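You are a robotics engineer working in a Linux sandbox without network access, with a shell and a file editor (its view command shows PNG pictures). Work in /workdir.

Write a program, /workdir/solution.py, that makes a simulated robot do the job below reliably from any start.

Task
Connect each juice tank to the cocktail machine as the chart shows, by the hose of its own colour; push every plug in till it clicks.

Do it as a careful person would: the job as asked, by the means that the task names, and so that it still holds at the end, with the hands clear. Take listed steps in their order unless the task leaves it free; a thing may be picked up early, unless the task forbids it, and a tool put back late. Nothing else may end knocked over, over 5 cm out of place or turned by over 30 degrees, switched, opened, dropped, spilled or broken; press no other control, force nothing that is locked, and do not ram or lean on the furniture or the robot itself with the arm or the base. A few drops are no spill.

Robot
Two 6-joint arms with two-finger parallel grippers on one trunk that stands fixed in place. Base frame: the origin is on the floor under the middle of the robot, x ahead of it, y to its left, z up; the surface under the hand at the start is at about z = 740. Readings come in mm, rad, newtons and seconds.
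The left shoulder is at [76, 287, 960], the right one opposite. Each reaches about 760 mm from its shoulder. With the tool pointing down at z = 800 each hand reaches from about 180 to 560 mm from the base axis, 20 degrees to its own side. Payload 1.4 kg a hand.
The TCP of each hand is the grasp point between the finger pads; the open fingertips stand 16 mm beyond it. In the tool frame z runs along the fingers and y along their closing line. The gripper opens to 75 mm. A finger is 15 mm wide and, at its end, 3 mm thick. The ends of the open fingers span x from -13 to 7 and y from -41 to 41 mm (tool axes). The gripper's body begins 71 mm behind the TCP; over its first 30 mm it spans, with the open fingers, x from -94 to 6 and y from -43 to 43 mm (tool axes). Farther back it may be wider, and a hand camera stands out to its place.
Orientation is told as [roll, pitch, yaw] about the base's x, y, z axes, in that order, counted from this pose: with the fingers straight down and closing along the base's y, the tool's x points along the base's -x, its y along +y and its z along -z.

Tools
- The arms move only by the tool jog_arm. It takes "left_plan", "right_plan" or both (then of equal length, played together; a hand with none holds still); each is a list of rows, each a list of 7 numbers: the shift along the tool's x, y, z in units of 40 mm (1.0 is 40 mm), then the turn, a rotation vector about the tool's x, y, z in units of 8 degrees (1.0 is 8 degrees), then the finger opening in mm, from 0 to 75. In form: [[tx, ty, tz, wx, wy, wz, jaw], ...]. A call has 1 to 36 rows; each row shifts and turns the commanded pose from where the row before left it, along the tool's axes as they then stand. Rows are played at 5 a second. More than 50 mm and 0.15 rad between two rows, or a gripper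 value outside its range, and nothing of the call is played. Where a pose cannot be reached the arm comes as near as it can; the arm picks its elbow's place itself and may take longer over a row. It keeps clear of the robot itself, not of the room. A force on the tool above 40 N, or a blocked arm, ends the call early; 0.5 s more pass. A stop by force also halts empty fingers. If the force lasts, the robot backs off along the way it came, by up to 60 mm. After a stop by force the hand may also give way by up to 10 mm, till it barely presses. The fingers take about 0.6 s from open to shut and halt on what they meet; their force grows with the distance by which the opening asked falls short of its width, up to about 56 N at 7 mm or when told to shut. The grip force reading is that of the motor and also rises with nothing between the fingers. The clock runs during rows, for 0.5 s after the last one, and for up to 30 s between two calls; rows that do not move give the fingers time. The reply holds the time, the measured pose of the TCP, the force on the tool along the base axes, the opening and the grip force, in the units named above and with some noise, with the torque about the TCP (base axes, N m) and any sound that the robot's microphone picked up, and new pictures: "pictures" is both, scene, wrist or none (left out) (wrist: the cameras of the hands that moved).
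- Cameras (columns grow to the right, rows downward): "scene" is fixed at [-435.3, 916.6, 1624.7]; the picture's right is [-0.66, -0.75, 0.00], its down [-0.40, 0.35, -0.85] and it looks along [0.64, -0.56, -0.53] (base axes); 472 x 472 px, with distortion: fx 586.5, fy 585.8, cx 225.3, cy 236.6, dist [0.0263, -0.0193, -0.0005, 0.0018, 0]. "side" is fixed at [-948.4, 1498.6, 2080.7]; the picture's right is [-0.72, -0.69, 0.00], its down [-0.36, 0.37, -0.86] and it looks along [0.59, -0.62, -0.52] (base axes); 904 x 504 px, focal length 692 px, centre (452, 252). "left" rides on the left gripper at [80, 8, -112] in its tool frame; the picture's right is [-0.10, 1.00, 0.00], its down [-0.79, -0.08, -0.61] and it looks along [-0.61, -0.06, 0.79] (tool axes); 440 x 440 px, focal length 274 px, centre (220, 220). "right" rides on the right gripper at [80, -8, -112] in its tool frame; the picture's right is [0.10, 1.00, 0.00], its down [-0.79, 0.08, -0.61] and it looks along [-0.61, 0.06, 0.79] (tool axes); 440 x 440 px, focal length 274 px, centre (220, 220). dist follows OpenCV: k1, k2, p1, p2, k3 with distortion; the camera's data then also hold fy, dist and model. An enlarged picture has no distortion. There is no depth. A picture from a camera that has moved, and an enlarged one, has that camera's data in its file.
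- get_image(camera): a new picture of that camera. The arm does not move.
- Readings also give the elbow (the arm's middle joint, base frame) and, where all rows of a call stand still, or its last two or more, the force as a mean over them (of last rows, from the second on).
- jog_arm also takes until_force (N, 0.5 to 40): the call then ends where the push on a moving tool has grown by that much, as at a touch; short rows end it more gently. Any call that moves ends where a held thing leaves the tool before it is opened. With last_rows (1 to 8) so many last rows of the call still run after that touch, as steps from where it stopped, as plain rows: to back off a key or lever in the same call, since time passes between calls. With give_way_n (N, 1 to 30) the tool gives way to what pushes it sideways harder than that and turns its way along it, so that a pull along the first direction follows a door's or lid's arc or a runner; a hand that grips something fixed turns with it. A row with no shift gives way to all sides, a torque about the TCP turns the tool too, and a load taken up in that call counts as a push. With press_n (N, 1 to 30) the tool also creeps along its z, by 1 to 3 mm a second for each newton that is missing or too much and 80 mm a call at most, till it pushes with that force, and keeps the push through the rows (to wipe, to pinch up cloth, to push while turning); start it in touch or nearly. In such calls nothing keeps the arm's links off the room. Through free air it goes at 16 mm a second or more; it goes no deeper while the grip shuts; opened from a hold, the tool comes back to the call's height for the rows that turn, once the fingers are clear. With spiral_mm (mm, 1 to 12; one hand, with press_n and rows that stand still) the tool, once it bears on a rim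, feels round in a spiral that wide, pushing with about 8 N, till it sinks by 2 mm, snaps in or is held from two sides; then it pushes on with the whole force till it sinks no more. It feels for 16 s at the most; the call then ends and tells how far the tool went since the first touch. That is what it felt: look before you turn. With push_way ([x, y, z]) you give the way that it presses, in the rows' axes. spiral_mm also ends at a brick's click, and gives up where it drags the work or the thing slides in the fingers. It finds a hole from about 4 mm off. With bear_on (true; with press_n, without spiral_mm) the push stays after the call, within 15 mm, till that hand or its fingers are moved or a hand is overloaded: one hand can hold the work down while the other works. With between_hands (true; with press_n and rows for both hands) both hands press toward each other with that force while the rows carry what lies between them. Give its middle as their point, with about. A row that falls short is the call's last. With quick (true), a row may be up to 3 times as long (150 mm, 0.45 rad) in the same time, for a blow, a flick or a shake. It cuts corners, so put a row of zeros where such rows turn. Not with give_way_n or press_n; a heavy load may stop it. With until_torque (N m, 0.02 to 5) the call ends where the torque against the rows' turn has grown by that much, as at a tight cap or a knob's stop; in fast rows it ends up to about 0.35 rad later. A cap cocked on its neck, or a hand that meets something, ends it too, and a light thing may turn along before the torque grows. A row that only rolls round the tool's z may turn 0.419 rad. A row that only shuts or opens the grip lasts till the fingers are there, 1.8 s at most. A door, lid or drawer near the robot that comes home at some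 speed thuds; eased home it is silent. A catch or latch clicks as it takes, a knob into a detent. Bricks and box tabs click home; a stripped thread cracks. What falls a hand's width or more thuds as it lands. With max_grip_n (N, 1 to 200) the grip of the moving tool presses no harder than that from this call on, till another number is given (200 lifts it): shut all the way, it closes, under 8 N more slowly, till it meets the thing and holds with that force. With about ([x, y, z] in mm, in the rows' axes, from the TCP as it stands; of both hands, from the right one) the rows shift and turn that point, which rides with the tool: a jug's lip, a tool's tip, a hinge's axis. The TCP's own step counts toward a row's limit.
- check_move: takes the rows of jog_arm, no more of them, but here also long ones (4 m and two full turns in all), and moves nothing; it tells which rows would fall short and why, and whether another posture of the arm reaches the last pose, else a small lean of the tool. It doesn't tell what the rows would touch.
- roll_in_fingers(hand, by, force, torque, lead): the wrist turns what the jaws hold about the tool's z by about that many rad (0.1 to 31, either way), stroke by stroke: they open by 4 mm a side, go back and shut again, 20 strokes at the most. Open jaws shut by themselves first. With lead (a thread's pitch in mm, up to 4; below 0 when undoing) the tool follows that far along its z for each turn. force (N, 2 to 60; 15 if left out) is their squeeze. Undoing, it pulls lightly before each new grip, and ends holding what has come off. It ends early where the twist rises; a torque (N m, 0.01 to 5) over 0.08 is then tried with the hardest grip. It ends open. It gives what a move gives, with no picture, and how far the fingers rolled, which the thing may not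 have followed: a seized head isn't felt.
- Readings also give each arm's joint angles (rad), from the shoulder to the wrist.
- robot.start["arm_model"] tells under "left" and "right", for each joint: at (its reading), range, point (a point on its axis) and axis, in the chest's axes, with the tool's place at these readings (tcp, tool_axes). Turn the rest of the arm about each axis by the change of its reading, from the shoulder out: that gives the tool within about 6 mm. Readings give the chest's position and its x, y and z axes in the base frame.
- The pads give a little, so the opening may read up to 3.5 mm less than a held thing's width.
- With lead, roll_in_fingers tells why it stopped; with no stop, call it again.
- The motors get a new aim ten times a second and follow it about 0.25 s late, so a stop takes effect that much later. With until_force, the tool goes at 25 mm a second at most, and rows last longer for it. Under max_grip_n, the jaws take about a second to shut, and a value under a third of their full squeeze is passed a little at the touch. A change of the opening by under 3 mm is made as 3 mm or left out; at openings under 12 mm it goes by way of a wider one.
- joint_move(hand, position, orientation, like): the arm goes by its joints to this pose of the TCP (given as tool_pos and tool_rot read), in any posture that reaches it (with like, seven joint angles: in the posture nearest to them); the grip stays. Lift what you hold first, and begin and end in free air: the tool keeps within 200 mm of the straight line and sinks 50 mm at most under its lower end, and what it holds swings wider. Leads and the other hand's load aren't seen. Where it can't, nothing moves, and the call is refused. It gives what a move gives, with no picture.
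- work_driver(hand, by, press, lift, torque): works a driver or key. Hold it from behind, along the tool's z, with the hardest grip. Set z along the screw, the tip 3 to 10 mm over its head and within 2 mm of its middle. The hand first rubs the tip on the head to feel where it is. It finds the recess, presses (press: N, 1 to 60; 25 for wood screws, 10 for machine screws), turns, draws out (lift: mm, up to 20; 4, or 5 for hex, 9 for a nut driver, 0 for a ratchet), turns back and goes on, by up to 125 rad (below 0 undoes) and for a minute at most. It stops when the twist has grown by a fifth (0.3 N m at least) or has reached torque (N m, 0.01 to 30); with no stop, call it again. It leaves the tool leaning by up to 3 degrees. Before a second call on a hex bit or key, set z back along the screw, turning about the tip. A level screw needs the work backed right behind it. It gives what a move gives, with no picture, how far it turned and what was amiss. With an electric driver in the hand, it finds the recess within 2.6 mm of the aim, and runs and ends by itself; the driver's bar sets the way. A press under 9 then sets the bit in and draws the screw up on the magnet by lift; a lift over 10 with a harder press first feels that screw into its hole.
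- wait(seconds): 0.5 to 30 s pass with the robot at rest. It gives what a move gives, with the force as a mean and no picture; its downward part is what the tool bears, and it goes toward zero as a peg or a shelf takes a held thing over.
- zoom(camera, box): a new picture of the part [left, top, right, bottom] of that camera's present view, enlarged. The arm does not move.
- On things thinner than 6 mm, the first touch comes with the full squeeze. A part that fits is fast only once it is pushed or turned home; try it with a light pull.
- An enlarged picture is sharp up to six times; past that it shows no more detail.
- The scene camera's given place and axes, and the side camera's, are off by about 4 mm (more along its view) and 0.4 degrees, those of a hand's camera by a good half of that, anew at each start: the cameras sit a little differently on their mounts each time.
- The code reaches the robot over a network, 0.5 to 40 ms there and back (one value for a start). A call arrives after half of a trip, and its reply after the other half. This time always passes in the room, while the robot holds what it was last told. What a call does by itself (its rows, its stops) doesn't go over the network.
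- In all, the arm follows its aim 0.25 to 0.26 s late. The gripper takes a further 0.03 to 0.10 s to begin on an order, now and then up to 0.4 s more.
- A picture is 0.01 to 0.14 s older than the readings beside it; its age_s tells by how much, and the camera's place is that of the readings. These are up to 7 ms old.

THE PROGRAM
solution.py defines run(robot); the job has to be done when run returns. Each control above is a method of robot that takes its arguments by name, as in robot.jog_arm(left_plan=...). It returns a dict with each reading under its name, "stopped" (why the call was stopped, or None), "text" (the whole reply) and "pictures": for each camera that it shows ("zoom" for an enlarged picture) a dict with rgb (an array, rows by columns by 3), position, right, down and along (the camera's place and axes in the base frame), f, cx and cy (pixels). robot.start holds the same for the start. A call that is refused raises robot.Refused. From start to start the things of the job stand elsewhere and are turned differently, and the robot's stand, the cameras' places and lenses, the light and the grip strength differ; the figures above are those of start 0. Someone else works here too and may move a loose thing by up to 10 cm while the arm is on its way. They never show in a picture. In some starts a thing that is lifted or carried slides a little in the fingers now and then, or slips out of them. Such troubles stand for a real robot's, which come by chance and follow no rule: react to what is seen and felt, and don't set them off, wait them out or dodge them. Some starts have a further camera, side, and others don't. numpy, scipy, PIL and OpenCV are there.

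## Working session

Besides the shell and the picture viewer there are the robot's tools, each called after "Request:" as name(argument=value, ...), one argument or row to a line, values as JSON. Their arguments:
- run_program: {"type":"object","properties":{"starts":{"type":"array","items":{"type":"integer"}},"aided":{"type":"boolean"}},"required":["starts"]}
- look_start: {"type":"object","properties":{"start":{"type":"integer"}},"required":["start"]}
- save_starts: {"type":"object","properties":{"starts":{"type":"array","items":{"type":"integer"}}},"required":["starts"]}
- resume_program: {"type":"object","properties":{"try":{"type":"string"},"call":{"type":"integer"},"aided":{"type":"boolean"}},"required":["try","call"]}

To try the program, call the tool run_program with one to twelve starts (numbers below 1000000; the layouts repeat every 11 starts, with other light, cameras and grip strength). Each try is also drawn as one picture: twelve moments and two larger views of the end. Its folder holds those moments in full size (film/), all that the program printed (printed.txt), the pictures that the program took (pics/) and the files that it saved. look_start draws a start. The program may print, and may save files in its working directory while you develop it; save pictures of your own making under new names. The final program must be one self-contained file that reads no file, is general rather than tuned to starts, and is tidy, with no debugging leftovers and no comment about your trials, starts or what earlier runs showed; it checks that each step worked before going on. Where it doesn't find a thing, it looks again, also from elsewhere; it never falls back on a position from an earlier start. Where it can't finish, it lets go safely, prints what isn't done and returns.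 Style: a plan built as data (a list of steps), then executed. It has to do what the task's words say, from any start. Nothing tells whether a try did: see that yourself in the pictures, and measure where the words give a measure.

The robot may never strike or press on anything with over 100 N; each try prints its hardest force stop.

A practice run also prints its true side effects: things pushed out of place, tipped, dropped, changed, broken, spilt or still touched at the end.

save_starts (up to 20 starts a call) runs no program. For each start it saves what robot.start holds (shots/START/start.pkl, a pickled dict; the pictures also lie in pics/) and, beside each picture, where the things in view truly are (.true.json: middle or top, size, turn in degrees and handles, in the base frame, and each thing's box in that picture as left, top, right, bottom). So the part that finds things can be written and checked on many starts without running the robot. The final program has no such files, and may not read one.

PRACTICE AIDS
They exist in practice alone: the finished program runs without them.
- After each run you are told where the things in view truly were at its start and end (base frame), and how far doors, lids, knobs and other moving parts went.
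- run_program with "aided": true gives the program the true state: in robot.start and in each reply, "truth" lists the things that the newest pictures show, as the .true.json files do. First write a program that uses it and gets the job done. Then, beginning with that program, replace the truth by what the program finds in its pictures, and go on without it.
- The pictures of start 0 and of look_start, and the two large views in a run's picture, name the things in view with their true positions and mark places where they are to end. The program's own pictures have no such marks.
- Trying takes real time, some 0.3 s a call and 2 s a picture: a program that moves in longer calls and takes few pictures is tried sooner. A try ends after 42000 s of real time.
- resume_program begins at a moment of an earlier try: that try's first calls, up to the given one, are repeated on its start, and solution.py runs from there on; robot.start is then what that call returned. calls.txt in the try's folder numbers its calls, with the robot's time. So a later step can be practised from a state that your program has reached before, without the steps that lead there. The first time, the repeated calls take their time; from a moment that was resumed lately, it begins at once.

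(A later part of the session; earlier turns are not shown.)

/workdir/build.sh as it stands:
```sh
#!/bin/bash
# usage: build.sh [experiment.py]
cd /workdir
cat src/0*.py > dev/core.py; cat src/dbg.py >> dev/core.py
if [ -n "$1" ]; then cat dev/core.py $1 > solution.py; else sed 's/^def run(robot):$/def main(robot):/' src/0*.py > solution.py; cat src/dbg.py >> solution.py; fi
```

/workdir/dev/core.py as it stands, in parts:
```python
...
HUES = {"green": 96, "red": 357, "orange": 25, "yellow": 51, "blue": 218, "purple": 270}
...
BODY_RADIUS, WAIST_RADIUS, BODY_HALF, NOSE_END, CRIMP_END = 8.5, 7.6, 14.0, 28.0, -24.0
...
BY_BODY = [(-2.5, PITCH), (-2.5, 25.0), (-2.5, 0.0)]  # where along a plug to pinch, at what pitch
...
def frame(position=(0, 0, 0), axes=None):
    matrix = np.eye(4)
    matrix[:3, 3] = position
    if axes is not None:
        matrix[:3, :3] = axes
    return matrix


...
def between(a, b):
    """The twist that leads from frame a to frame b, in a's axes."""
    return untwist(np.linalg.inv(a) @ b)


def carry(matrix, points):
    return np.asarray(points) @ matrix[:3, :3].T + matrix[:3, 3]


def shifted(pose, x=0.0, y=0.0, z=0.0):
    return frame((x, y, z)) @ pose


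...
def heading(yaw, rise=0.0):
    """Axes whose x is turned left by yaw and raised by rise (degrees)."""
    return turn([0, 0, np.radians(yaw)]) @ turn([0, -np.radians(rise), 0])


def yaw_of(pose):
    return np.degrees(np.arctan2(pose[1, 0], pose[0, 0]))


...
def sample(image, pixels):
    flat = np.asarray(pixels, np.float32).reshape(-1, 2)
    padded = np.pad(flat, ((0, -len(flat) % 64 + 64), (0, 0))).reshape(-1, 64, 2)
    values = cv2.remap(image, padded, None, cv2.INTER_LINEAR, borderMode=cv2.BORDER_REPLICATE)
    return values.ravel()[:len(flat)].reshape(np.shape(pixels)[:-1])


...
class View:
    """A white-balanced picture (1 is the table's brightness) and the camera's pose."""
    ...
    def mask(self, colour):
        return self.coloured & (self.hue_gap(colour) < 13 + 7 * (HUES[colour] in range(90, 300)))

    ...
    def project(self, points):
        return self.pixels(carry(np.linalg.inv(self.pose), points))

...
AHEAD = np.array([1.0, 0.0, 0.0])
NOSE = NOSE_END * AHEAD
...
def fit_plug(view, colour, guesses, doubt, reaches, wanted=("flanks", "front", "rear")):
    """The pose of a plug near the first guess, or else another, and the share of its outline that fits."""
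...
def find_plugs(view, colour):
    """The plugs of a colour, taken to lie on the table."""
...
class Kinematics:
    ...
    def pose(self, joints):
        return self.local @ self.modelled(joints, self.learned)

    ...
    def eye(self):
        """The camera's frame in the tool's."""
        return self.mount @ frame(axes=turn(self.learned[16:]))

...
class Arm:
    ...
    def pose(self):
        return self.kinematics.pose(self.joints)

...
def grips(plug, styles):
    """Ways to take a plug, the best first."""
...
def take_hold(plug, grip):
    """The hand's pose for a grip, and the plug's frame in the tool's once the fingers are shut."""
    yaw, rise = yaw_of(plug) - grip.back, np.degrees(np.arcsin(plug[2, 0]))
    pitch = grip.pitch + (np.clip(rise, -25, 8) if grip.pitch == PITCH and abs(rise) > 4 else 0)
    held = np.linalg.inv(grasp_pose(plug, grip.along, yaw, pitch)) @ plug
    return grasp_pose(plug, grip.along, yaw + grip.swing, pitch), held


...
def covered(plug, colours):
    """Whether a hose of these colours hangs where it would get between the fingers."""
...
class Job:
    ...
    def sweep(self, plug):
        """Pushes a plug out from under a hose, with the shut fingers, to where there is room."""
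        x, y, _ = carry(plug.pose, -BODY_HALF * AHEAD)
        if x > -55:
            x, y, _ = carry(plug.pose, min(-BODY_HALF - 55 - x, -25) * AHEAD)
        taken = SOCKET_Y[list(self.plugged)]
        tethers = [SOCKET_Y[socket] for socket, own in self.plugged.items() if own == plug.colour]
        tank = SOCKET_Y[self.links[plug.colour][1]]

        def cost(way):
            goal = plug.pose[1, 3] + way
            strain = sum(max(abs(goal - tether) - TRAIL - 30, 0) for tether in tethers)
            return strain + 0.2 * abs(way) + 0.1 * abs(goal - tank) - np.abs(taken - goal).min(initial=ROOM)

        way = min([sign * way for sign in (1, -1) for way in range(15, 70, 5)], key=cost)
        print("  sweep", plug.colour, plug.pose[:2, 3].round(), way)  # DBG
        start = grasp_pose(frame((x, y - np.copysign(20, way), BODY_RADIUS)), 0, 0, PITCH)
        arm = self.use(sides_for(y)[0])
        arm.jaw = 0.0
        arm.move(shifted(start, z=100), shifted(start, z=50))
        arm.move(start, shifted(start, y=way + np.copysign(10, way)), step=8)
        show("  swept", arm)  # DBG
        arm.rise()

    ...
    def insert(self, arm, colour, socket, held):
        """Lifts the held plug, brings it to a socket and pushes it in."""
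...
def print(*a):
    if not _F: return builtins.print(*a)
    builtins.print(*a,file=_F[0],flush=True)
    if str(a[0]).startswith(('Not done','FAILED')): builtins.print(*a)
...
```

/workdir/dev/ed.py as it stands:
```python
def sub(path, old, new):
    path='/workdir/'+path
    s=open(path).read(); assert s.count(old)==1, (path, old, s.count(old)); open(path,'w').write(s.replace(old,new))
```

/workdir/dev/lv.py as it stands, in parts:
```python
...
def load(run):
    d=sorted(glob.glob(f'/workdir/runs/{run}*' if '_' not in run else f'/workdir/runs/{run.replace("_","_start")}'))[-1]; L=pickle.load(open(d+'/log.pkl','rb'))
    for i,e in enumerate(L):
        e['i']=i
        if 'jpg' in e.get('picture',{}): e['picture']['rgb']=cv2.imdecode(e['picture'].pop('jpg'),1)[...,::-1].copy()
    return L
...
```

```bash
cd /workdir; python3 - <<'EOF'
import sys; sys.path.insert(0,'dev')
from ed import sub
sub('src/08_job.py','''        x, y, _ = carry(plug.pose, -BODY_HALF * AHEAD)
        if x > -55:
            x, y, _ = carry(plug.pose, min(-BODY_HALF - 55 - x, -25) * AHEAD)
''','''        x, y, _ = carry(plug.pose, min(-BODY_HALF, -55 - plug.pose[0, 3]) * AHEAD)
''')
EOF
./build.sh; cat > dev/t17.py <<'EOF'
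import sys,re,time
sys.path.insert(0,'/workdir/dev')
from lv import load
from core import *
def mk(e):
    v=View(e['picture'],e['white'],e['cam']); v.hidden=np.unpackbits(e['hidden']).reshape(v.grey.shape).astype('f4'); return v
if __name__=='__main__':
  for s,pairs in {2:[(451,455),(465,469)],3:[(582,586),(596,600)],4:[(465,469)],10:[(475,479)]}.items():
    L=load(f'017_{s}'); P={e['n']:e for e in L if e['tag']=='look'}
    for a,b in pairs:
        plug=find_plugs(mk(P[a]),'red')[0]
        sight = plug.view.pose[:3, 3] - plug.pose[:3, 3]
        guesses = [shifted(plug.pose, *sight * lift / sight[2]) @ frame(axes=heading(0, rise)) for lift in range(0, 50, 6) for rise in (0, -20, 20)]
        t=time.time(); pose,fit=fit_plug(mk(P[b]),'red',guesses,(3,3,2,6,6),(8,4,2.5,2)); print(s,pose[:3,3],round(yaw_of(pose)),round(np.degrees(pose[2,0])),round(fit,2),round(time.time()-t,1),covered(plug,['orange']))
  F=[]
  for s in range(11):
    L=load(f'017_{s}')
    for e in L:
        if e['tag']=='zoom' and e['jaw']<5:
            v=mk(e); held=take_hold(frame((0,0,9)),next(grips(np.eye(4),BY_BODY)))[1]; ex=e['pose']@held
            c=max(HUES,key=lambda c:sample(cv2.blur(v.mask(c).astype('f4'),(41,41)),v.project(carry(ex,-14*AHEAD))[None])[0])
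            guesses = [ex @ frame((0, 0, z), heading(0, rise)) for z in (0, 4, -4) for rise in (0, -14, 14)]
            plug, fit = fit_plug(v, c, guesses, (3, 2, 3, 6, 2), (24, 12, 6, 3), ("front", "rear"))
            old,f0=fit_plug(v, c, guesses[:1], (3, 2, 3, 6, 2), (24, 12, 6, 3))
            d=carry(plug,NOSE)-carry(old,NOSE); F.append(np.r_[fit,d])
            if fit<.75 or np.abs(d[1:]).max()>.5: print(s,e['n'],c,round(fit,2),round(f0,2),d,between(ex,plug)*[1,1,1,57,57,57])
  print(np.median(F,0))
EOF
python3 dev/t17.py | grep -v "^  cover" | cut -c1-150
```

```text
2 [-68.85 210.08  28.4 ] 38 -6 0.82 0.1 False
2 [-68.6  210.09  28.43] 38 -6 0.82 0.1 True
3 [-66.45 212.79  26.61] 39 -5 0.73 0.1 True
3 [-70.11 209.79  28.29] 39 -7 0.91 0.1 True
4 [-65.36 218.35  34.13] 42 -2 0.91 0.1 False
10 [-45.91 201.6   47.74] 27 4 0.92 0.1 True
0 146 orange 0.73 0.49 [0. 0. 0.] [-0.56  0.1  -3.1   0.    3.25 -0.36]
0 211 yellow 0.67 0.52 [-0.12  0.15  0.01] [ 0.05 -0.23  1.34 -0.   -2.56  0.13]
0 602 red 0.73 0.39 [ 1.71 -0.02 -0.55] [ 0.71 -0.42 -4.46  0.04 -4.01 -0.35]
0 632 red 0.6 0.4 [0. 0. 0.] [-0.05  0.26 -1.37 -0.    2.87  0.37]
0 690 red 0.56 0.17 [  1.67  -3.5  -16.47] [-1.09 -0.43 -6.57 -0.21  8.72 -1.71]
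0 716 red 0.33 0.22 [0. 0. 0.] [ -2.05  -0.18  -0.02   0.   -13.21  -1.08]
1 284 red 0.67 0.44 [0. 0. 0.] [-0.28  0.18 -0.87  0.   -0.76 -0.13]
1 299 red 0.73 0.49 [0. 0. 0.] [-0.27  0.09 -0.78  0.   -0.82 -0.07]
1 333 red 0.73 0.49 [0. 0. 0.] [-0.71  0.02 -2.8  -0.    0.58 -0.22]
1 371 red 0.8 0.22 [-0.16 -0.23  2.42] [-0.31 -0.   -3.85 -0.   -1.81 -0.22]
1 529 green 0.6 0.4 [0. 0. 0.] [ 0.15  0.43  1.37 -0.   -0.94  0.5 ]
3 424 red 0.73 0.49 [0. 0. 0.] [ 0.26  0.17  1.61 -0.    2.33  0.16]
4 101 orange 0.73 0.49 [0. 0. 0.] [-0.44  0.13  0.16  0.    0.33  0.13]
4 255 yellow 0.73 0.65 [ 0.4  -0.   -0.05] [-0.4   0.14 -1.18  0.   -1.15 -0.04]
4 300 red 0.67 0.48 [0.09 0.23 0.02] [ 0.09  0.39  1.94  0.   -1.41  0.84]
5 376 red 0.67 0.44 [0. 0. 0.] [ 0.38  0.33  0.57  0.    6.04 -0.36]
5 394 red 0.53 0.36 [0. 0. 0.] [0.5  0.28 0.69 0.   6.24 0.03]
6 213 yellow 0.73 0.49 [0. 0. 0.] [ 0.41  0.    2.21  0.    2.16 -0.35]
6 280 yellow 0.73 0.65 [-0.31  0.06  0.05] [-0.59 -0.27 -1.19  0.   -1.38 -0.06]
7 85 orange 0.67 0.52 [ 0.44  0.27 -0.09] [-0.64  0.17 -1.32  0.   -1.52 -0.29]
7 303 red 0.67 0.44 [ 0.   -0.01  0.  ] [-0.18  0.23 -0.4   0.    0.84 -0.01]
7 341 red 0.73 0.56 [0.06 0.03 0.02] [-0.37  0.29 -1.43 -0.   -1.19 -0.19]
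7 424 blue 0.67 0.44 [0. 0. 0.] [-0.24  0.22 -0.8  -0.    1.34  0.34]
7 465 green 0.73 0.56 [-0.12 -0.04  0.02] [-0.09  0.31  0.74  0.   -1.29 -0.47]
8 381 red 0.73 0.31 [-0.6  -0.16  2.44] [-0.74 -0.02 -3.65  0.   -3.79  0.11]
8 424 blue 0.6 0.3 [-0.63  0.56  6.25] [-0.98  0.88  5.19  0.   -7.52  1.85]
8 482 blue 0.67 0.4 [0.07 0.01 0.01] [-0.    0.09  0.22 -0.    1.63 -0.41]
8 504 blue 0.6 0.49 [ 0.03  0.03 -0.01] [-0.01  0.17  0.29 -0.    1.41 -0.18]
8 560 blue 0.73 0.52 [-0.2   0.03  0.03] [-0.13 -0.17  0.99  0.   -1.48  0.12]
9 86 orange 0.73 0.61 [ 0.6   0.15 -0.05] [-1.06 -0.16 -2.19  0.   -0.86  0.32]
9 187 yellow 0.73 0.56 [ 0.32 -0.02  0.04] [-0.11 -0.48  0.67 -0.   -0.54  0.03]
10 82 orange 0.73 0.56 [ 0.45 -0.02 -0.12] [-0.42  0.14 -1.28  0.   -0.85 -0.18]
10 243 yellow 0.88 0.0 [-1.64  0.49 -8.13] [-1.57 -0.01 -8.21 -0.   -0.14  1.  ]
[0.8  0.03 0.   0.  ]
```

```bash
cd /workdir && ls && wc -l src/*.py && cat build.sh && cat src/08_job.py
```

```text
build.sh
dev
pics
runs
shots
solution.py
src
start0
tmp
   71 src/01_head.py
   69 src/02_geom.py
  122 src/03_view.py
  101 src/04_machine.py
  128 src/05_plugs.py
   81 src/06_chart.py
  378 src/07_arm.py
  486 src/08_job.py
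   36 src/dbg.py
 1472 total
#!/bin/bash
# usage: build.sh [experiment.py]
cd /workdir
cat src/0*.py > dev/core.py; cat src/dbg.py >> dev/core.py
if [ -n "$1" ]; then cat dev/core.py $1 > solution.py; else sed 's/^def run(robot):$/def main(robot):/' src/0*.py > solution.py; cat src/dbg.py >> solution.py; fi
# ---------------------------------------------------------------- where plugs and hands go

def seated(socket, gap=0.0):
    """The frame of a plug that is in this socket, or this far from being home."""
    return frame(SOCKETS[socket] - (BODY_HALF + gap) * AHEAD)


def grasp_pose(plug, along, yaw, pitch):
    """The hand with its fingertips beside a plug's axis and just over what the plug lies on."""
    pose = hand_pose((0, 0, 0), yaw, pitch)
    x, y, _ = carry(plug, along * AHEAD) - carry(pose, PINCH)
    height = max(plug[2, 3] - 8.0, 1.0) if along > -BODY_HALF else 0.5
    return shifted(pose, x, y, height - carry(pose, FINGERTIP)[2])


def grips(plug, styles):
    """Ways to take a plug, the best first."""
    own = yaw_of(plug)
    for along, pitch in styles:
        for back in [0] + [np.copysign(180, own)] * (pitch == 0):
            for swing in dict.fromkeys(-np.clip(own - back, -most, most) for most in (0, 15, 30)):
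                yield Grip(along, pitch, back, swing, OPEN + 0.6 * abs(swing))


def take_hold(plug, grip):
    """The hand's pose for a grip, and the plug's frame in the tool's once the fingers are shut."""
    yaw, rise = yaw_of(plug) - grip.back, np.degrees(np.arcsin(plug[2, 0]))
    pitch = grip.pitch + (np.clip(rise, -25, 8) if grip.pitch == PITCH and abs(rise) > 4 else 0)
    held = np.linalg.inv(grasp_pose(plug, grip.along, yaw, pitch)) @ plug
    return grasp_pose(plug, grip.along, yaw + grip.swing, pitch), held


def axis_points(plugs, tail=CRIMP_END):
    along = np.outer(np.arange(tail, NOSE_END, 6), AHEAD)
    return np.vstack([np.zeros((0, 3))] + [carry(plug, along) for plug in plugs])


def beside_neighbours(hand, jaw, plug, others):
    """The hand's pose, moved sideways so that a finger comes down between two close plugs."""
    points = carry(np.linalg.inv(plug), axis_points(others))
    aside = points[(np.abs(points[:, 0] + 6) < 14) & (np.abs(points[:, 1]) > 10), 1]
    span = jaw + FINGERTIP[1]
    left, right = (min(np.r_[span, sign * aside[sign * aside > 0]]) / 2 for sign in (1, -1))
    return shifted(hand, *plug[:3, 1] * np.clip(left - right, -5.5, 5.5))


def free_spot(plug, y, others):
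    """A place for a plug at about this y, apart from the other plugs."""
    taken, wish = axis_points(others, -60), np.array([np.clip(plug[0, 3], -95, -55), y])

    def cost(spot):
        distances = np.linalg.norm(axis_points([spot])[:, None] - taken, axis=2)
        return 0.2 * np.linalg.norm(spot[:2, 3] - wish) - distances.min(initial=30)

    return min((frame((x, y + np.copysign(more, y - plug[1, 3]), BODY_RADIUS))
                for x in range(-55, -110, -10) for more in range(0, 60, 6)), key=cost)


def clears_plugs(hand, jaw, sockets):
    """Whether the open fingers can come down to this pose beside the plugs in these sockets."""
    x, y, _ = carry(hand, [(x, side * (jaw / 2 + 4), z) for x, z in [(-13, 16), (-15, -10), (7, -20)]
                           for side in (-1, -0.5, 0, 0.5, 1)]).T
    return not any(((x > -42) & (np.abs(y - SOCKET_Y[socket]) < 11)).any() for socket in sockets)


def covered(plug, colours):
    """Whether a hose of these colours hangs where it would get between the fingers."""
    window = [(along - z, across, z) for z in (12, 22, 32) for along in (-5, 5, 15)
              for across in range(-12, 13, 2)]
    pixels = plug.view.project(carry(plug.pose, window))
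    shares = [sample(plug.view.mask(colour).astype(np.float32), pixels).mean()
              for colour in set(colours) - {plug.colour}]
    print("  cover", round(sum(shares), 2))  # DBG
    return sum(shares) > 0.08


def upright(held):
    """A held plug's frame, rolled about its axis so that the fingers close level."""
    x = held[:3, 0]
    y = unit([0, 1, 0] - x * x[1]) * np.sign(held[1, 1])
    return frame(held[:3, 3], np.c_[x, y, np.cross(x, y)])


def sides_for(y):
    """The two arms' sides, the nearer one first."""
    return ["left", "right"] if y > 0 else ["right", "left"]


# ---------------------------------------------------------------- the job

class Job:
    """The two arms, and what is known of the machine and the hoses."""

    def __init__(self, robot):
        self.arms = {side: Arm(robot, side) for side in ("left", "right")}
        self.active = None
        self.views = []  # pictures of the bare machine
        self.links = {}  # colour: (port's socket, tank's socket)
        self.plugged = {}  # socket: colour
        self.clicked = set()
        self.last_seen = {}  # colour: y

    # -------- moving and looking

    def use(self, side):
        """The arm of this side; the other one makes room."""
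        arm = self.arms[side]
        if arm is not self.active:
            self.park("left" if side == "right" else "right")
            self.active = arm
            arm.relax()
        return arm

    def look(self, arm, held=None):
        plugs = [seated(socket) for socket in self.plugged]
        return arm.look(plugs if held is None else plugs + [arm.pose @ held])

    def scan(self, y, back=0.0):
        """Looks down at the table; returns the view and the loose plugs in it."""
        arm = self.use(self.active.side if abs(y) < 30 else sides_for(y)[0])
        arm.rise()
        arm.jaw = WIDE
        arm.move(arm.mirrored((-90 - back, np.clip(arm.sign * y, 20, 500), 160), 0, 0))
        view = self.look(arm)
        seen = [plug for colour in HUES for plug in find_plugs(view, colour)]
        for colour in HUES:
            places = [plug.pose[1, 3] for plug in seen if plug.colour == colour and plug.sure > SURE]
            if places:
                self.last_seen[colour] = np.mean(places)
        print("  scan", round(y), view.located, [(p.colour[0], *p.pose[:2, 3].round().astype(int).tolist(), round(yaw_of(p.pose)), round(float(p.sure), 1)) for p in seen])  # DBG
        return view, seen

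    def gap(self, colour, socket):
        """Looks how far the plug in a socket is from being home; None if there is none."""
        view, home = self.scan(SOCKET_Y[socket])[0], seated(socket)[:3, 3]
        close = self.active.zoom(view, home, 3)
        marks = plug_marks(close, home, AHEAD, np.arange(-13, 0, 2), (-4, 0, 4), 0)
        share = sample(close.mask(colour).astype(np.float32), marks).mean()
        if share < (0.15 if socket in self.clicked else 0.5):
            self.plugged.pop(socket, None)
            self.clicked.discard(socket)
            return None
        self.plugged[socket] = colour
        plug, fit = fit_plug(close, colour, [seated(socket, gap) for gap in (2, 8)],
                             (4, 0.8, 0.5, 1.5, 1.5), (24, 12, 6, 3), ("flanks", "rear"))
        print("  gap", socket, round(share, 2), plug[:3, 3] - home, round(fit, 2), socket in self.clicked)  # DBG
        return home[0] - plug[0, 3]

    def find(self, colour):
        """The loose ends of a hose, the port's first, and the frames of all plugs around."""
        port, tank = SOCKET_Y[list(self.links[colour])]
        wanted = 2 - list(self.plugged.values()).count(colour)
        near, seen = self.last_seen.get(colour, 1.7 * tank - np.copysign(250, tank)), []
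        for back, aside in SEARCH:
            found, seen = seen + self.scan(near + aside, back)[1], []
            for plug in sorted(found, key=lambda plug: -plug.sure):
                if all(np.linalg.norm(plug.pose[:3, 3] - other.pose[:3, 3]) > 13 for other in seen):
                    seen.append(plug)
            ends = [plug for plug in seen if plug.colour == colour and plug.sure > SURE][:wanted]
            if len(ends) == wanted:
                break
        ends = ends or [plug for plug in seen if plug.colour == colour][:1]
        if not ends:
            raise Trouble(f"no loose {colour} plug is to be seen")
        way = sum(end.pose[:3, 0] for end in ends)
        ends.sort(key=lambda end: (tank - port) * np.cross(way, carry(end.pose, -100 * AHEAD))[2])
        return ends, [plug.pose for plug in seen]

    # -------- handling a plug

    def can_take(self, arm, hand, grip, *onward):
        return clears_plugs(hand, grip.jaw, self.plugged) and \
            arm.reaches(shifted(hand, z=100), shifted(hand, x=-8, z=45), hand, *onward)

    def pick(self, arm, plug, around, grip):
        """Looks closely at a plug, which may hang in the air, and takes it; returns how it is held."""
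        hand = take_hold(plug.pose, grip)[0]
        arm.jaw = WIDE
        arm.move(shifted(hand, z=100), shifted(hand, z=55))
        sight = plug.view.pose[:3, 3] - plug.pose[:3, 3]
        guesses = [shifted(plug.pose, *sight * lift / sight[2]) @ frame(axes=heading(0, rise))
                   for lift in range(0, 50, 6) for rise in (0, -20, 20)]
        view = self.look(arm)
        pose, fit = fit_plug(view, plug.colour, guesses, (3, 3, 2, 6, 6), (8, 4, 2.5, 2))
        print("  hover", pose[:3, 3], round(yaw_of(pose)), round(np.degrees(pose[2, 0])), round(fit, 2), view.located, *np.round(grip))  # DBG
        if fit < 0.4:
            raise Trouble(f"the {plug.colour} plug isn't where it was seen")
        hand, held = take_hold(pose, grip)
        if grip.along > -BODY_HALF:
            hand = beside_neighbours(hand, grip.jaw, pose, [p for p in around if p is not plug.pose])
        return arm.grasp(hand, held, grip)

    def shift(self, plug, around, y, styles=BY_BODY + BY_HOSE):
        """Lays a plug at about this y, as nearly facing the machine as can be."""
        spot = free_spot(plug.pose, y, [pose for pose in around if pose is not plug.pose])
        yaw = yaw_of(plug.pose)
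        print("  shift", plug.colour, plug.pose[:2, 3].round(), round(yaw), "to", spot[:2, 3].round())  # DBG
        goals = [spot @ frame(axes=heading(yaw - np.clip(yaw, -most, most))) for most in (180, 90, 45)]
        for side in sides_for(plug.pose[1, 3] + y):
            arm = self.use(side)
            for goal, grip in product(goals, grips(plug.pose, styles)):
                hand, held = take_hold(plug.pose, grip)
                down = goal @ np.linalg.inv(upright(held))
                if self.can_take(arm, hand, grip, shifted(down, z=20), down):
                    held = self.pick(arm, plug, around, grip)
                    arm.lift(held, 30)
                    arm.lay(held, goal)
                    return
        raise Trouble(f"the {plug.colour} plug lies out of reach")

    def sweep(self, plug):
        """Pushes a plug out from under a hose, with the shut fingers, to where there is room."""
        x, y, _ = carry(plug.pose, min(-BODY_HALF, -55 - plug.pose[0, 3]) * AHEAD)
        taken = SOCKET_Y[list(self.plugged)]
        tethers = [SOCKET_Y[socket] for socket, own in self.plugged.items() if own == plug.colour]
        tank = SOCKET_Y[self.links[plug.colour][1]]

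        def cost(way):
            goal = plug.pose[1, 3] + way
            strain = sum(max(abs(goal - tether) - TRAIL - 30, 0) for tether in tethers)
            return strain + 0.2 * abs(way) + 0.1 * abs(goal - tank) - np.abs(taken - goal).min(initial=ROOM)

        way = min([sign * way for sign in (1, -1) for way in range(15, 70, 5)], key=cost)
        print("  sweep", plug.colour, plug.pose[:2, 3].round(), way)  # DBG
        start = grasp_pose(frame((x, y - np.copysign(20, way), BODY_RADIUS)), 0, 0, PITCH)
        arm = self.use(sides_for(y)[0])
        arm.jaw = 0.0
        arm.move(shifted(start, z=100), shifted(start, z=50))
        arm.move(start, shifted(start, y=way + np.copysign(10, way)), step=8)
        show("  swept", arm)  # DBG
        arm.rise()

    def fetch(self, colour, socket, attempt):
        """Puts a loose plug into a socket, or first lays it better if that can't be done."""
        ends, around = self.find(colour)
        plug = ends[0 if IS_PORT[socket] else -1]
        y, home = plug.pose[1, 3], seated(socket, 20)
        if attempt % 3 < 2 and covered(plug, self.plugged.values()):
            return self.sweep(plug)
        if attempt % 4 == 3:
            return self.shift(plug, around, y, BY_HOSE + BY_BODY)
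        for side in sides_for(y + home[1, 3]):
            arm = self.use(side)
            for grip in grips(plug.pose, BY_BODY[:1]):
                hand, held = take_hold(plug.pose, grip)
                if self.can_take(arm, hand, grip, shifted(hand, z=60), home @ np.linalg.inv(upright(held))):
                    return self.insert(arm, colour, socket, self.pick(arm, plug, around, grip))
        return self.shift(plug, around, y)

    def measure(self, arm, colour, held):
        """The frame of the held plug in the tool's, as the camera shows it now."""
        view = self.look(arm, held)
        expected = arm.pose @ held
        close = arm.zoom(view, expected[:3, 3], 3)
        guesses = [expected @ frame((0, 0, z), heading(0, rise))
                   for z in (0, 4, -4) for rise in (0, -14, 14)]
        plug, fit = fit_plug(close, colour, guesses, (3, 2, 3, 6, 2), (24, 12, 6, 3), ("front", "rear"))
        held = upright(np.linalg.inv(arm.pose) @ plug)
        along, _, above = carry(np.linalg.inv(held), PINCH)
        pitch = hand_angles(np.linalg.inv(held))[1]
        print("  held", between(expected, plug)[[0, 1, 2, 4, 5]] * [1, 1, 1, 57, 57], round(fit, 2), view.located, np.array([along, above, pitch]))  # DBG
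        if fit < 0.5 or not (-14 < along < 4 and above < 7.5 and 35 < pitch < 62):
            raise Trouble(f"the {colour} plug doesn't sit well in the fingers")
        return held

    def insert(self, arm, colour, socket, held):
        """Lifts the held plug, brings it to a socket and pushes it in."""
        slack = np.sign(SOCKET_Y[list(self.links[colour])].mean() - SOCKET_Y[socket])
        outward = np.sign(SOCKET_Y[socket] - 300 * arm.sign)

        def hand(gap, y=0.0, z=0.0):
            return shifted(seated(socket, gap), 0, y, z) @ np.linalg.inv(upright(held))

        arm.lift(held, CARRY_HEIGHT)
        self.last_seen[colour] = SOCKET_Y[socket] + slack * 120
        try:
            for offset in SEEKING:
                y, z = offset + np.median(arm.offsets, axis=0)
                arm.move(hand(36, 38 * slack, 28), step=20)
                held = self.measure(arm, colour, held)
                arm.move(hand(34, 7 * outward, 24), hand(34, 7 * outward), step=15)
                self.look(arm, held)
                arm.glide(hand(19, y, z), (-15, 7 * outward, 0), carry(held, NOSE), (2.5, 0.8, 0.9))
                arm.go_on(hand(12, y, z), 3)
                if self.press(arm, socket, held, hand(0, y, z)):
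                    self.plugged[socket] = colour
                    arm.let_go()
                    return
                arm.move(hand(32, 0, 2), step=10)
            raise Trouble(f"the {colour} plug doesn't find its socket")
        except Trouble:
            if arm.reading("opening") > 8:
                arm.lay(held, frame((-65, (arm.pose @ held)[1, 3], BODY_RADIUS)))
            raise

    def press(self, arm, socket, held, home):
        """Presses harder and harder till the plug clicks; tells whether its nose is in."""
        def nose():
            return carry(arm.pose @ held, NOSE) - SOCKETS[socket]

        show("  touch", arm, nose())  # DBG
        trim = 0.0
        for gap, forward, down, most in PUSHES:
            free = arm.push(shifted(home, -gap), carry(held, NOSE), (forward, 0, trim - down), most)
            show(f"  push {forward}", arm, nose(), arm.heard)  # DBG
            if "snap" in arm.heard or "click" in arm.heard:
                self.clicked.add(socket)
            if socket in self.clicked or nose()[0] < 3.5 or arm.reading("opening") < 8:
                break
            trim += 0.8 * (arm.force[2] - down) * free
        arm.steer([arm.joints], 40)
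        arm.relax()
        show("  eased", arm, nose())  # DBG
        if socket in self.clicked:
            arm.offsets.append(nose()[1:].clip(-2.5, 2.5))
        return socket in self.clicked or nose()[0] > 5.5

    def press_again(self, colour, socket, gap):
        """Takes a plug that sticks out of its socket, and pushes it home."""
        arm, plug = self.use(sides_for(SOCKET_Y[socket])[0]), seated(socket, gap)
        print("  press again", colour, gap)  # DBG
        self.clicked.discard(socket)
        grip = next(grips(plug, BY_BODY))
        hand, held = take_hold(plug, grip)
        arm.jaw = grip.jaw
        arm.move(shifted(hand, z=80), shifted(hand, z=45))
        self.look(arm)
        held = arm.grasp(hand, held, grip)
        self.press(arm, socket, held, shifted(arm.pose, gap))
        arm.let_go()

    # -------- the steps

    def learn(self, side):
        """Lets an arm learn where it stands, from several views of the machine."""
        arm, shots = self.use(side), []
        arm.rise()
        arm.jaw = WIDE
        for back in (0, 20, -15):
            for pose in LEARNING_POSES:
                arm.move(shifted(arm.mirrored(*pose), x=-back))
                shots.append((arm.photograph(), arm.joints))
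            if arm.kinematics.find_mount([view for view, _ in shots], arm.reading("opening")):
                break
        arm.kinematics.forget()
        located = [view for view, joints in shots if arm.kinematics.correct(view, joints)]
        self.views += located
        if len(located) < 3:
            raise Trouble(f"the {side} camera doesn't find the machine")

    def read_chart(self):
        tanks, figures = tank_sockets(self.views), port_figures(self.views)
        for side in self.arms:
            arm = self.use(side)
            for pose in CHART_POSES:
                arm.move(arm.mirrored(*pose))
                ports = chart_ports(arm.photograph(), figures)
                if ports:
                    self.links = {colour: (ports[colour], tanks[colour]) for colour in HUES}
                    return
        raise Trouble("the chart can't be read")

    def clear(self, colour, inner, outer=np.inf):
        """Sees to it that a hose's loose plugs lie this far out from the middle, on their tank's side."""
        sign = np.sign(SOCKET_Y[self.links[colour][1]])
        for _ in range(6):
            with self.retrying():
                ends, around = self.find(colour)
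                first, last = (sign * end.pose[1, 3] for end in (ends[0], ends[-1]))
                behind = sign * carry(ends[0].pose, -100 * AHEAD)[1] + 20
                lack = inner - min(first, last, behind if len(ends) == 2 else first)
                if lack <= 0 and first <= outer:
                    return
                goal = min(max(first + lack, inner) + 18, (inner + outer) / 2, FARTHEST - ROOM)
                if len(ends) == 2 and last < goal + 25:
                    self.shift(ends[1], around, sign * (goal + ROOM))
                else:
                    self.shift(ends[0], around, sign * goal)

    def connect(self, colour, socket):
        """Looks at a socket and does what it needs next, till its plug is seen to be home."""
        for attempt in range(10):
            with self.retrying():
                gap = self.gap(colour, socket)
                if gap is None:
                    self.fetch(colour, socket, attempt)
                elif gap < (3.0 if socket in self.clicked else 1.3):
                    return
                else:
                    self.press_again(colour, socket, gap)
        raise Trouble(f"the {colour} plug isn't home in its {'port' if IS_PORT[socket] else 'tank'}")

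    def park(self, side):
        arm = self.arms[side]
        arm.relax()
        arm.rise()
        arm.jaw = WIDE
        arm.move(arm.mirrored(*PARKED))

    @contextmanager
    def retrying(self):
        """Lets go if an attempt fails, ready for the next one."""
        try:
            yield
        except Trouble as trouble:
            print(f"Trying again: {trouble}.")
            self.active.let_go()


# ---------------------------------------------------------------- the plan

def hose_groups(links):
    """The hoses of each side from the inner tank outward, in groups that are connected together.

    Once a hose is in its port, its free end trails to about TRAIL from there. Where that is under
    the tank of the hose before it, that tank has to wait: such hoses form a group.
    """
    groups, tank_before = [], None
    for colour in sorted(links, key=lambda colour: (links[colour][1] > 5, abs(SOCKET_Y[links[colour][1]]))):
        port, tank = SOCKET_Y[list(links[colour])]
        if not groups or (tank_before - port) * np.sign(tank) < TRAIL:
            groups.append([])
        groups[-1].append(colour)
        tank_before = tank
    return groups


def hose_steps(job):
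    """In each group the ports, then the tanks in reverse; loose plugs make way where a hose will run."""
    groups, steps, cleared = hose_groups(job.links), [], dict.fromkeys(HUES, 0.0)
    signs = {colour: np.sign(SOCKET_Y[tank]) for colour, (_, tank) in job.links.items()}

    def make_way(colours, y):
        for lane, colour in reversed(list(enumerate(colours))):
            inner = signs[colour] * y + NEAREST + LANE * lane
            if signs[colour] * y > 0 and inner > cleared[colour]:
                cleared[colour] = inner
                steps.append((job.clear, colour, inner))

    def keep_between(colours, sockets):
        for colour in reversed(colours):
            edges = np.sort(np.r_[signs[colour] * SOCKET_Y[sockets], np.inf])
            reach = signs[colour] * SOCKET_Y[job.links[colour][0]] + TRAIL - NEAREST
            slot = np.searchsorted(edges, reach)
            steps.append((job.clear, colour, edges[slot - 1] + NEAREST, edges[slot] - NEAREST))

    def connect(colour, socket, later_groups):
        for group in [group for group in later_groups if signs[group[0]] * SOCKET_Y[socket] > 0][:1]:
            make_way(group, SOCKET_Y[socket])
        steps.append((job.connect, colour, socket))

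    for number, group in enumerate(groups):
        ports = [job.links[colour][0] for colour in group]
        for i, colour in enumerate(group):
            keep_between(group[:i], ports[:i + 1])
            make_way(group[i + 1:], SOCKET_Y[ports[i]] + signs[colour] * TRAIL)
            connect(colour, ports[i], groups[number + 1:])
        for colour in reversed(group):
            connect(colour, job.links[colour][1], groups[number + 1:])
    return steps


def execute(steps):
    """Does the steps in their order; returns what went wrong in them."""
    troubles = []
    for action, *arguments in steps:
        print("STEP", action.__name__, [a if isinstance(a, str) else round(float(min(a, 999))) for a in arguments], "call", action.__self__.arms["left"].robot._n)  # DBG
        try:
            action(*arguments)
        except Trouble as trouble:
            print("FAILED", trouble)  # DBG
            raise Abort  # DBG
            troubles.append(trouble)
    return troubles


def run(robot):
    job = Job(robot)
    troubles = execute([(job.learn, "right"), (job.learn, "left"), (job.read_chart,)])
    if job.links:
        execute(hose_steps(job))
        sockets = sorted((socket, colour) for colour, link in job.links.items() for socket in link)
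        troubles = execute([(job.connect, colour, socket) for socket, colour in reversed(sockets)])
    troubles += execute([(job.park, side) for side in job.arms])
    for trouble in troubles:
        print(f"Not done: {trouble}.")
```

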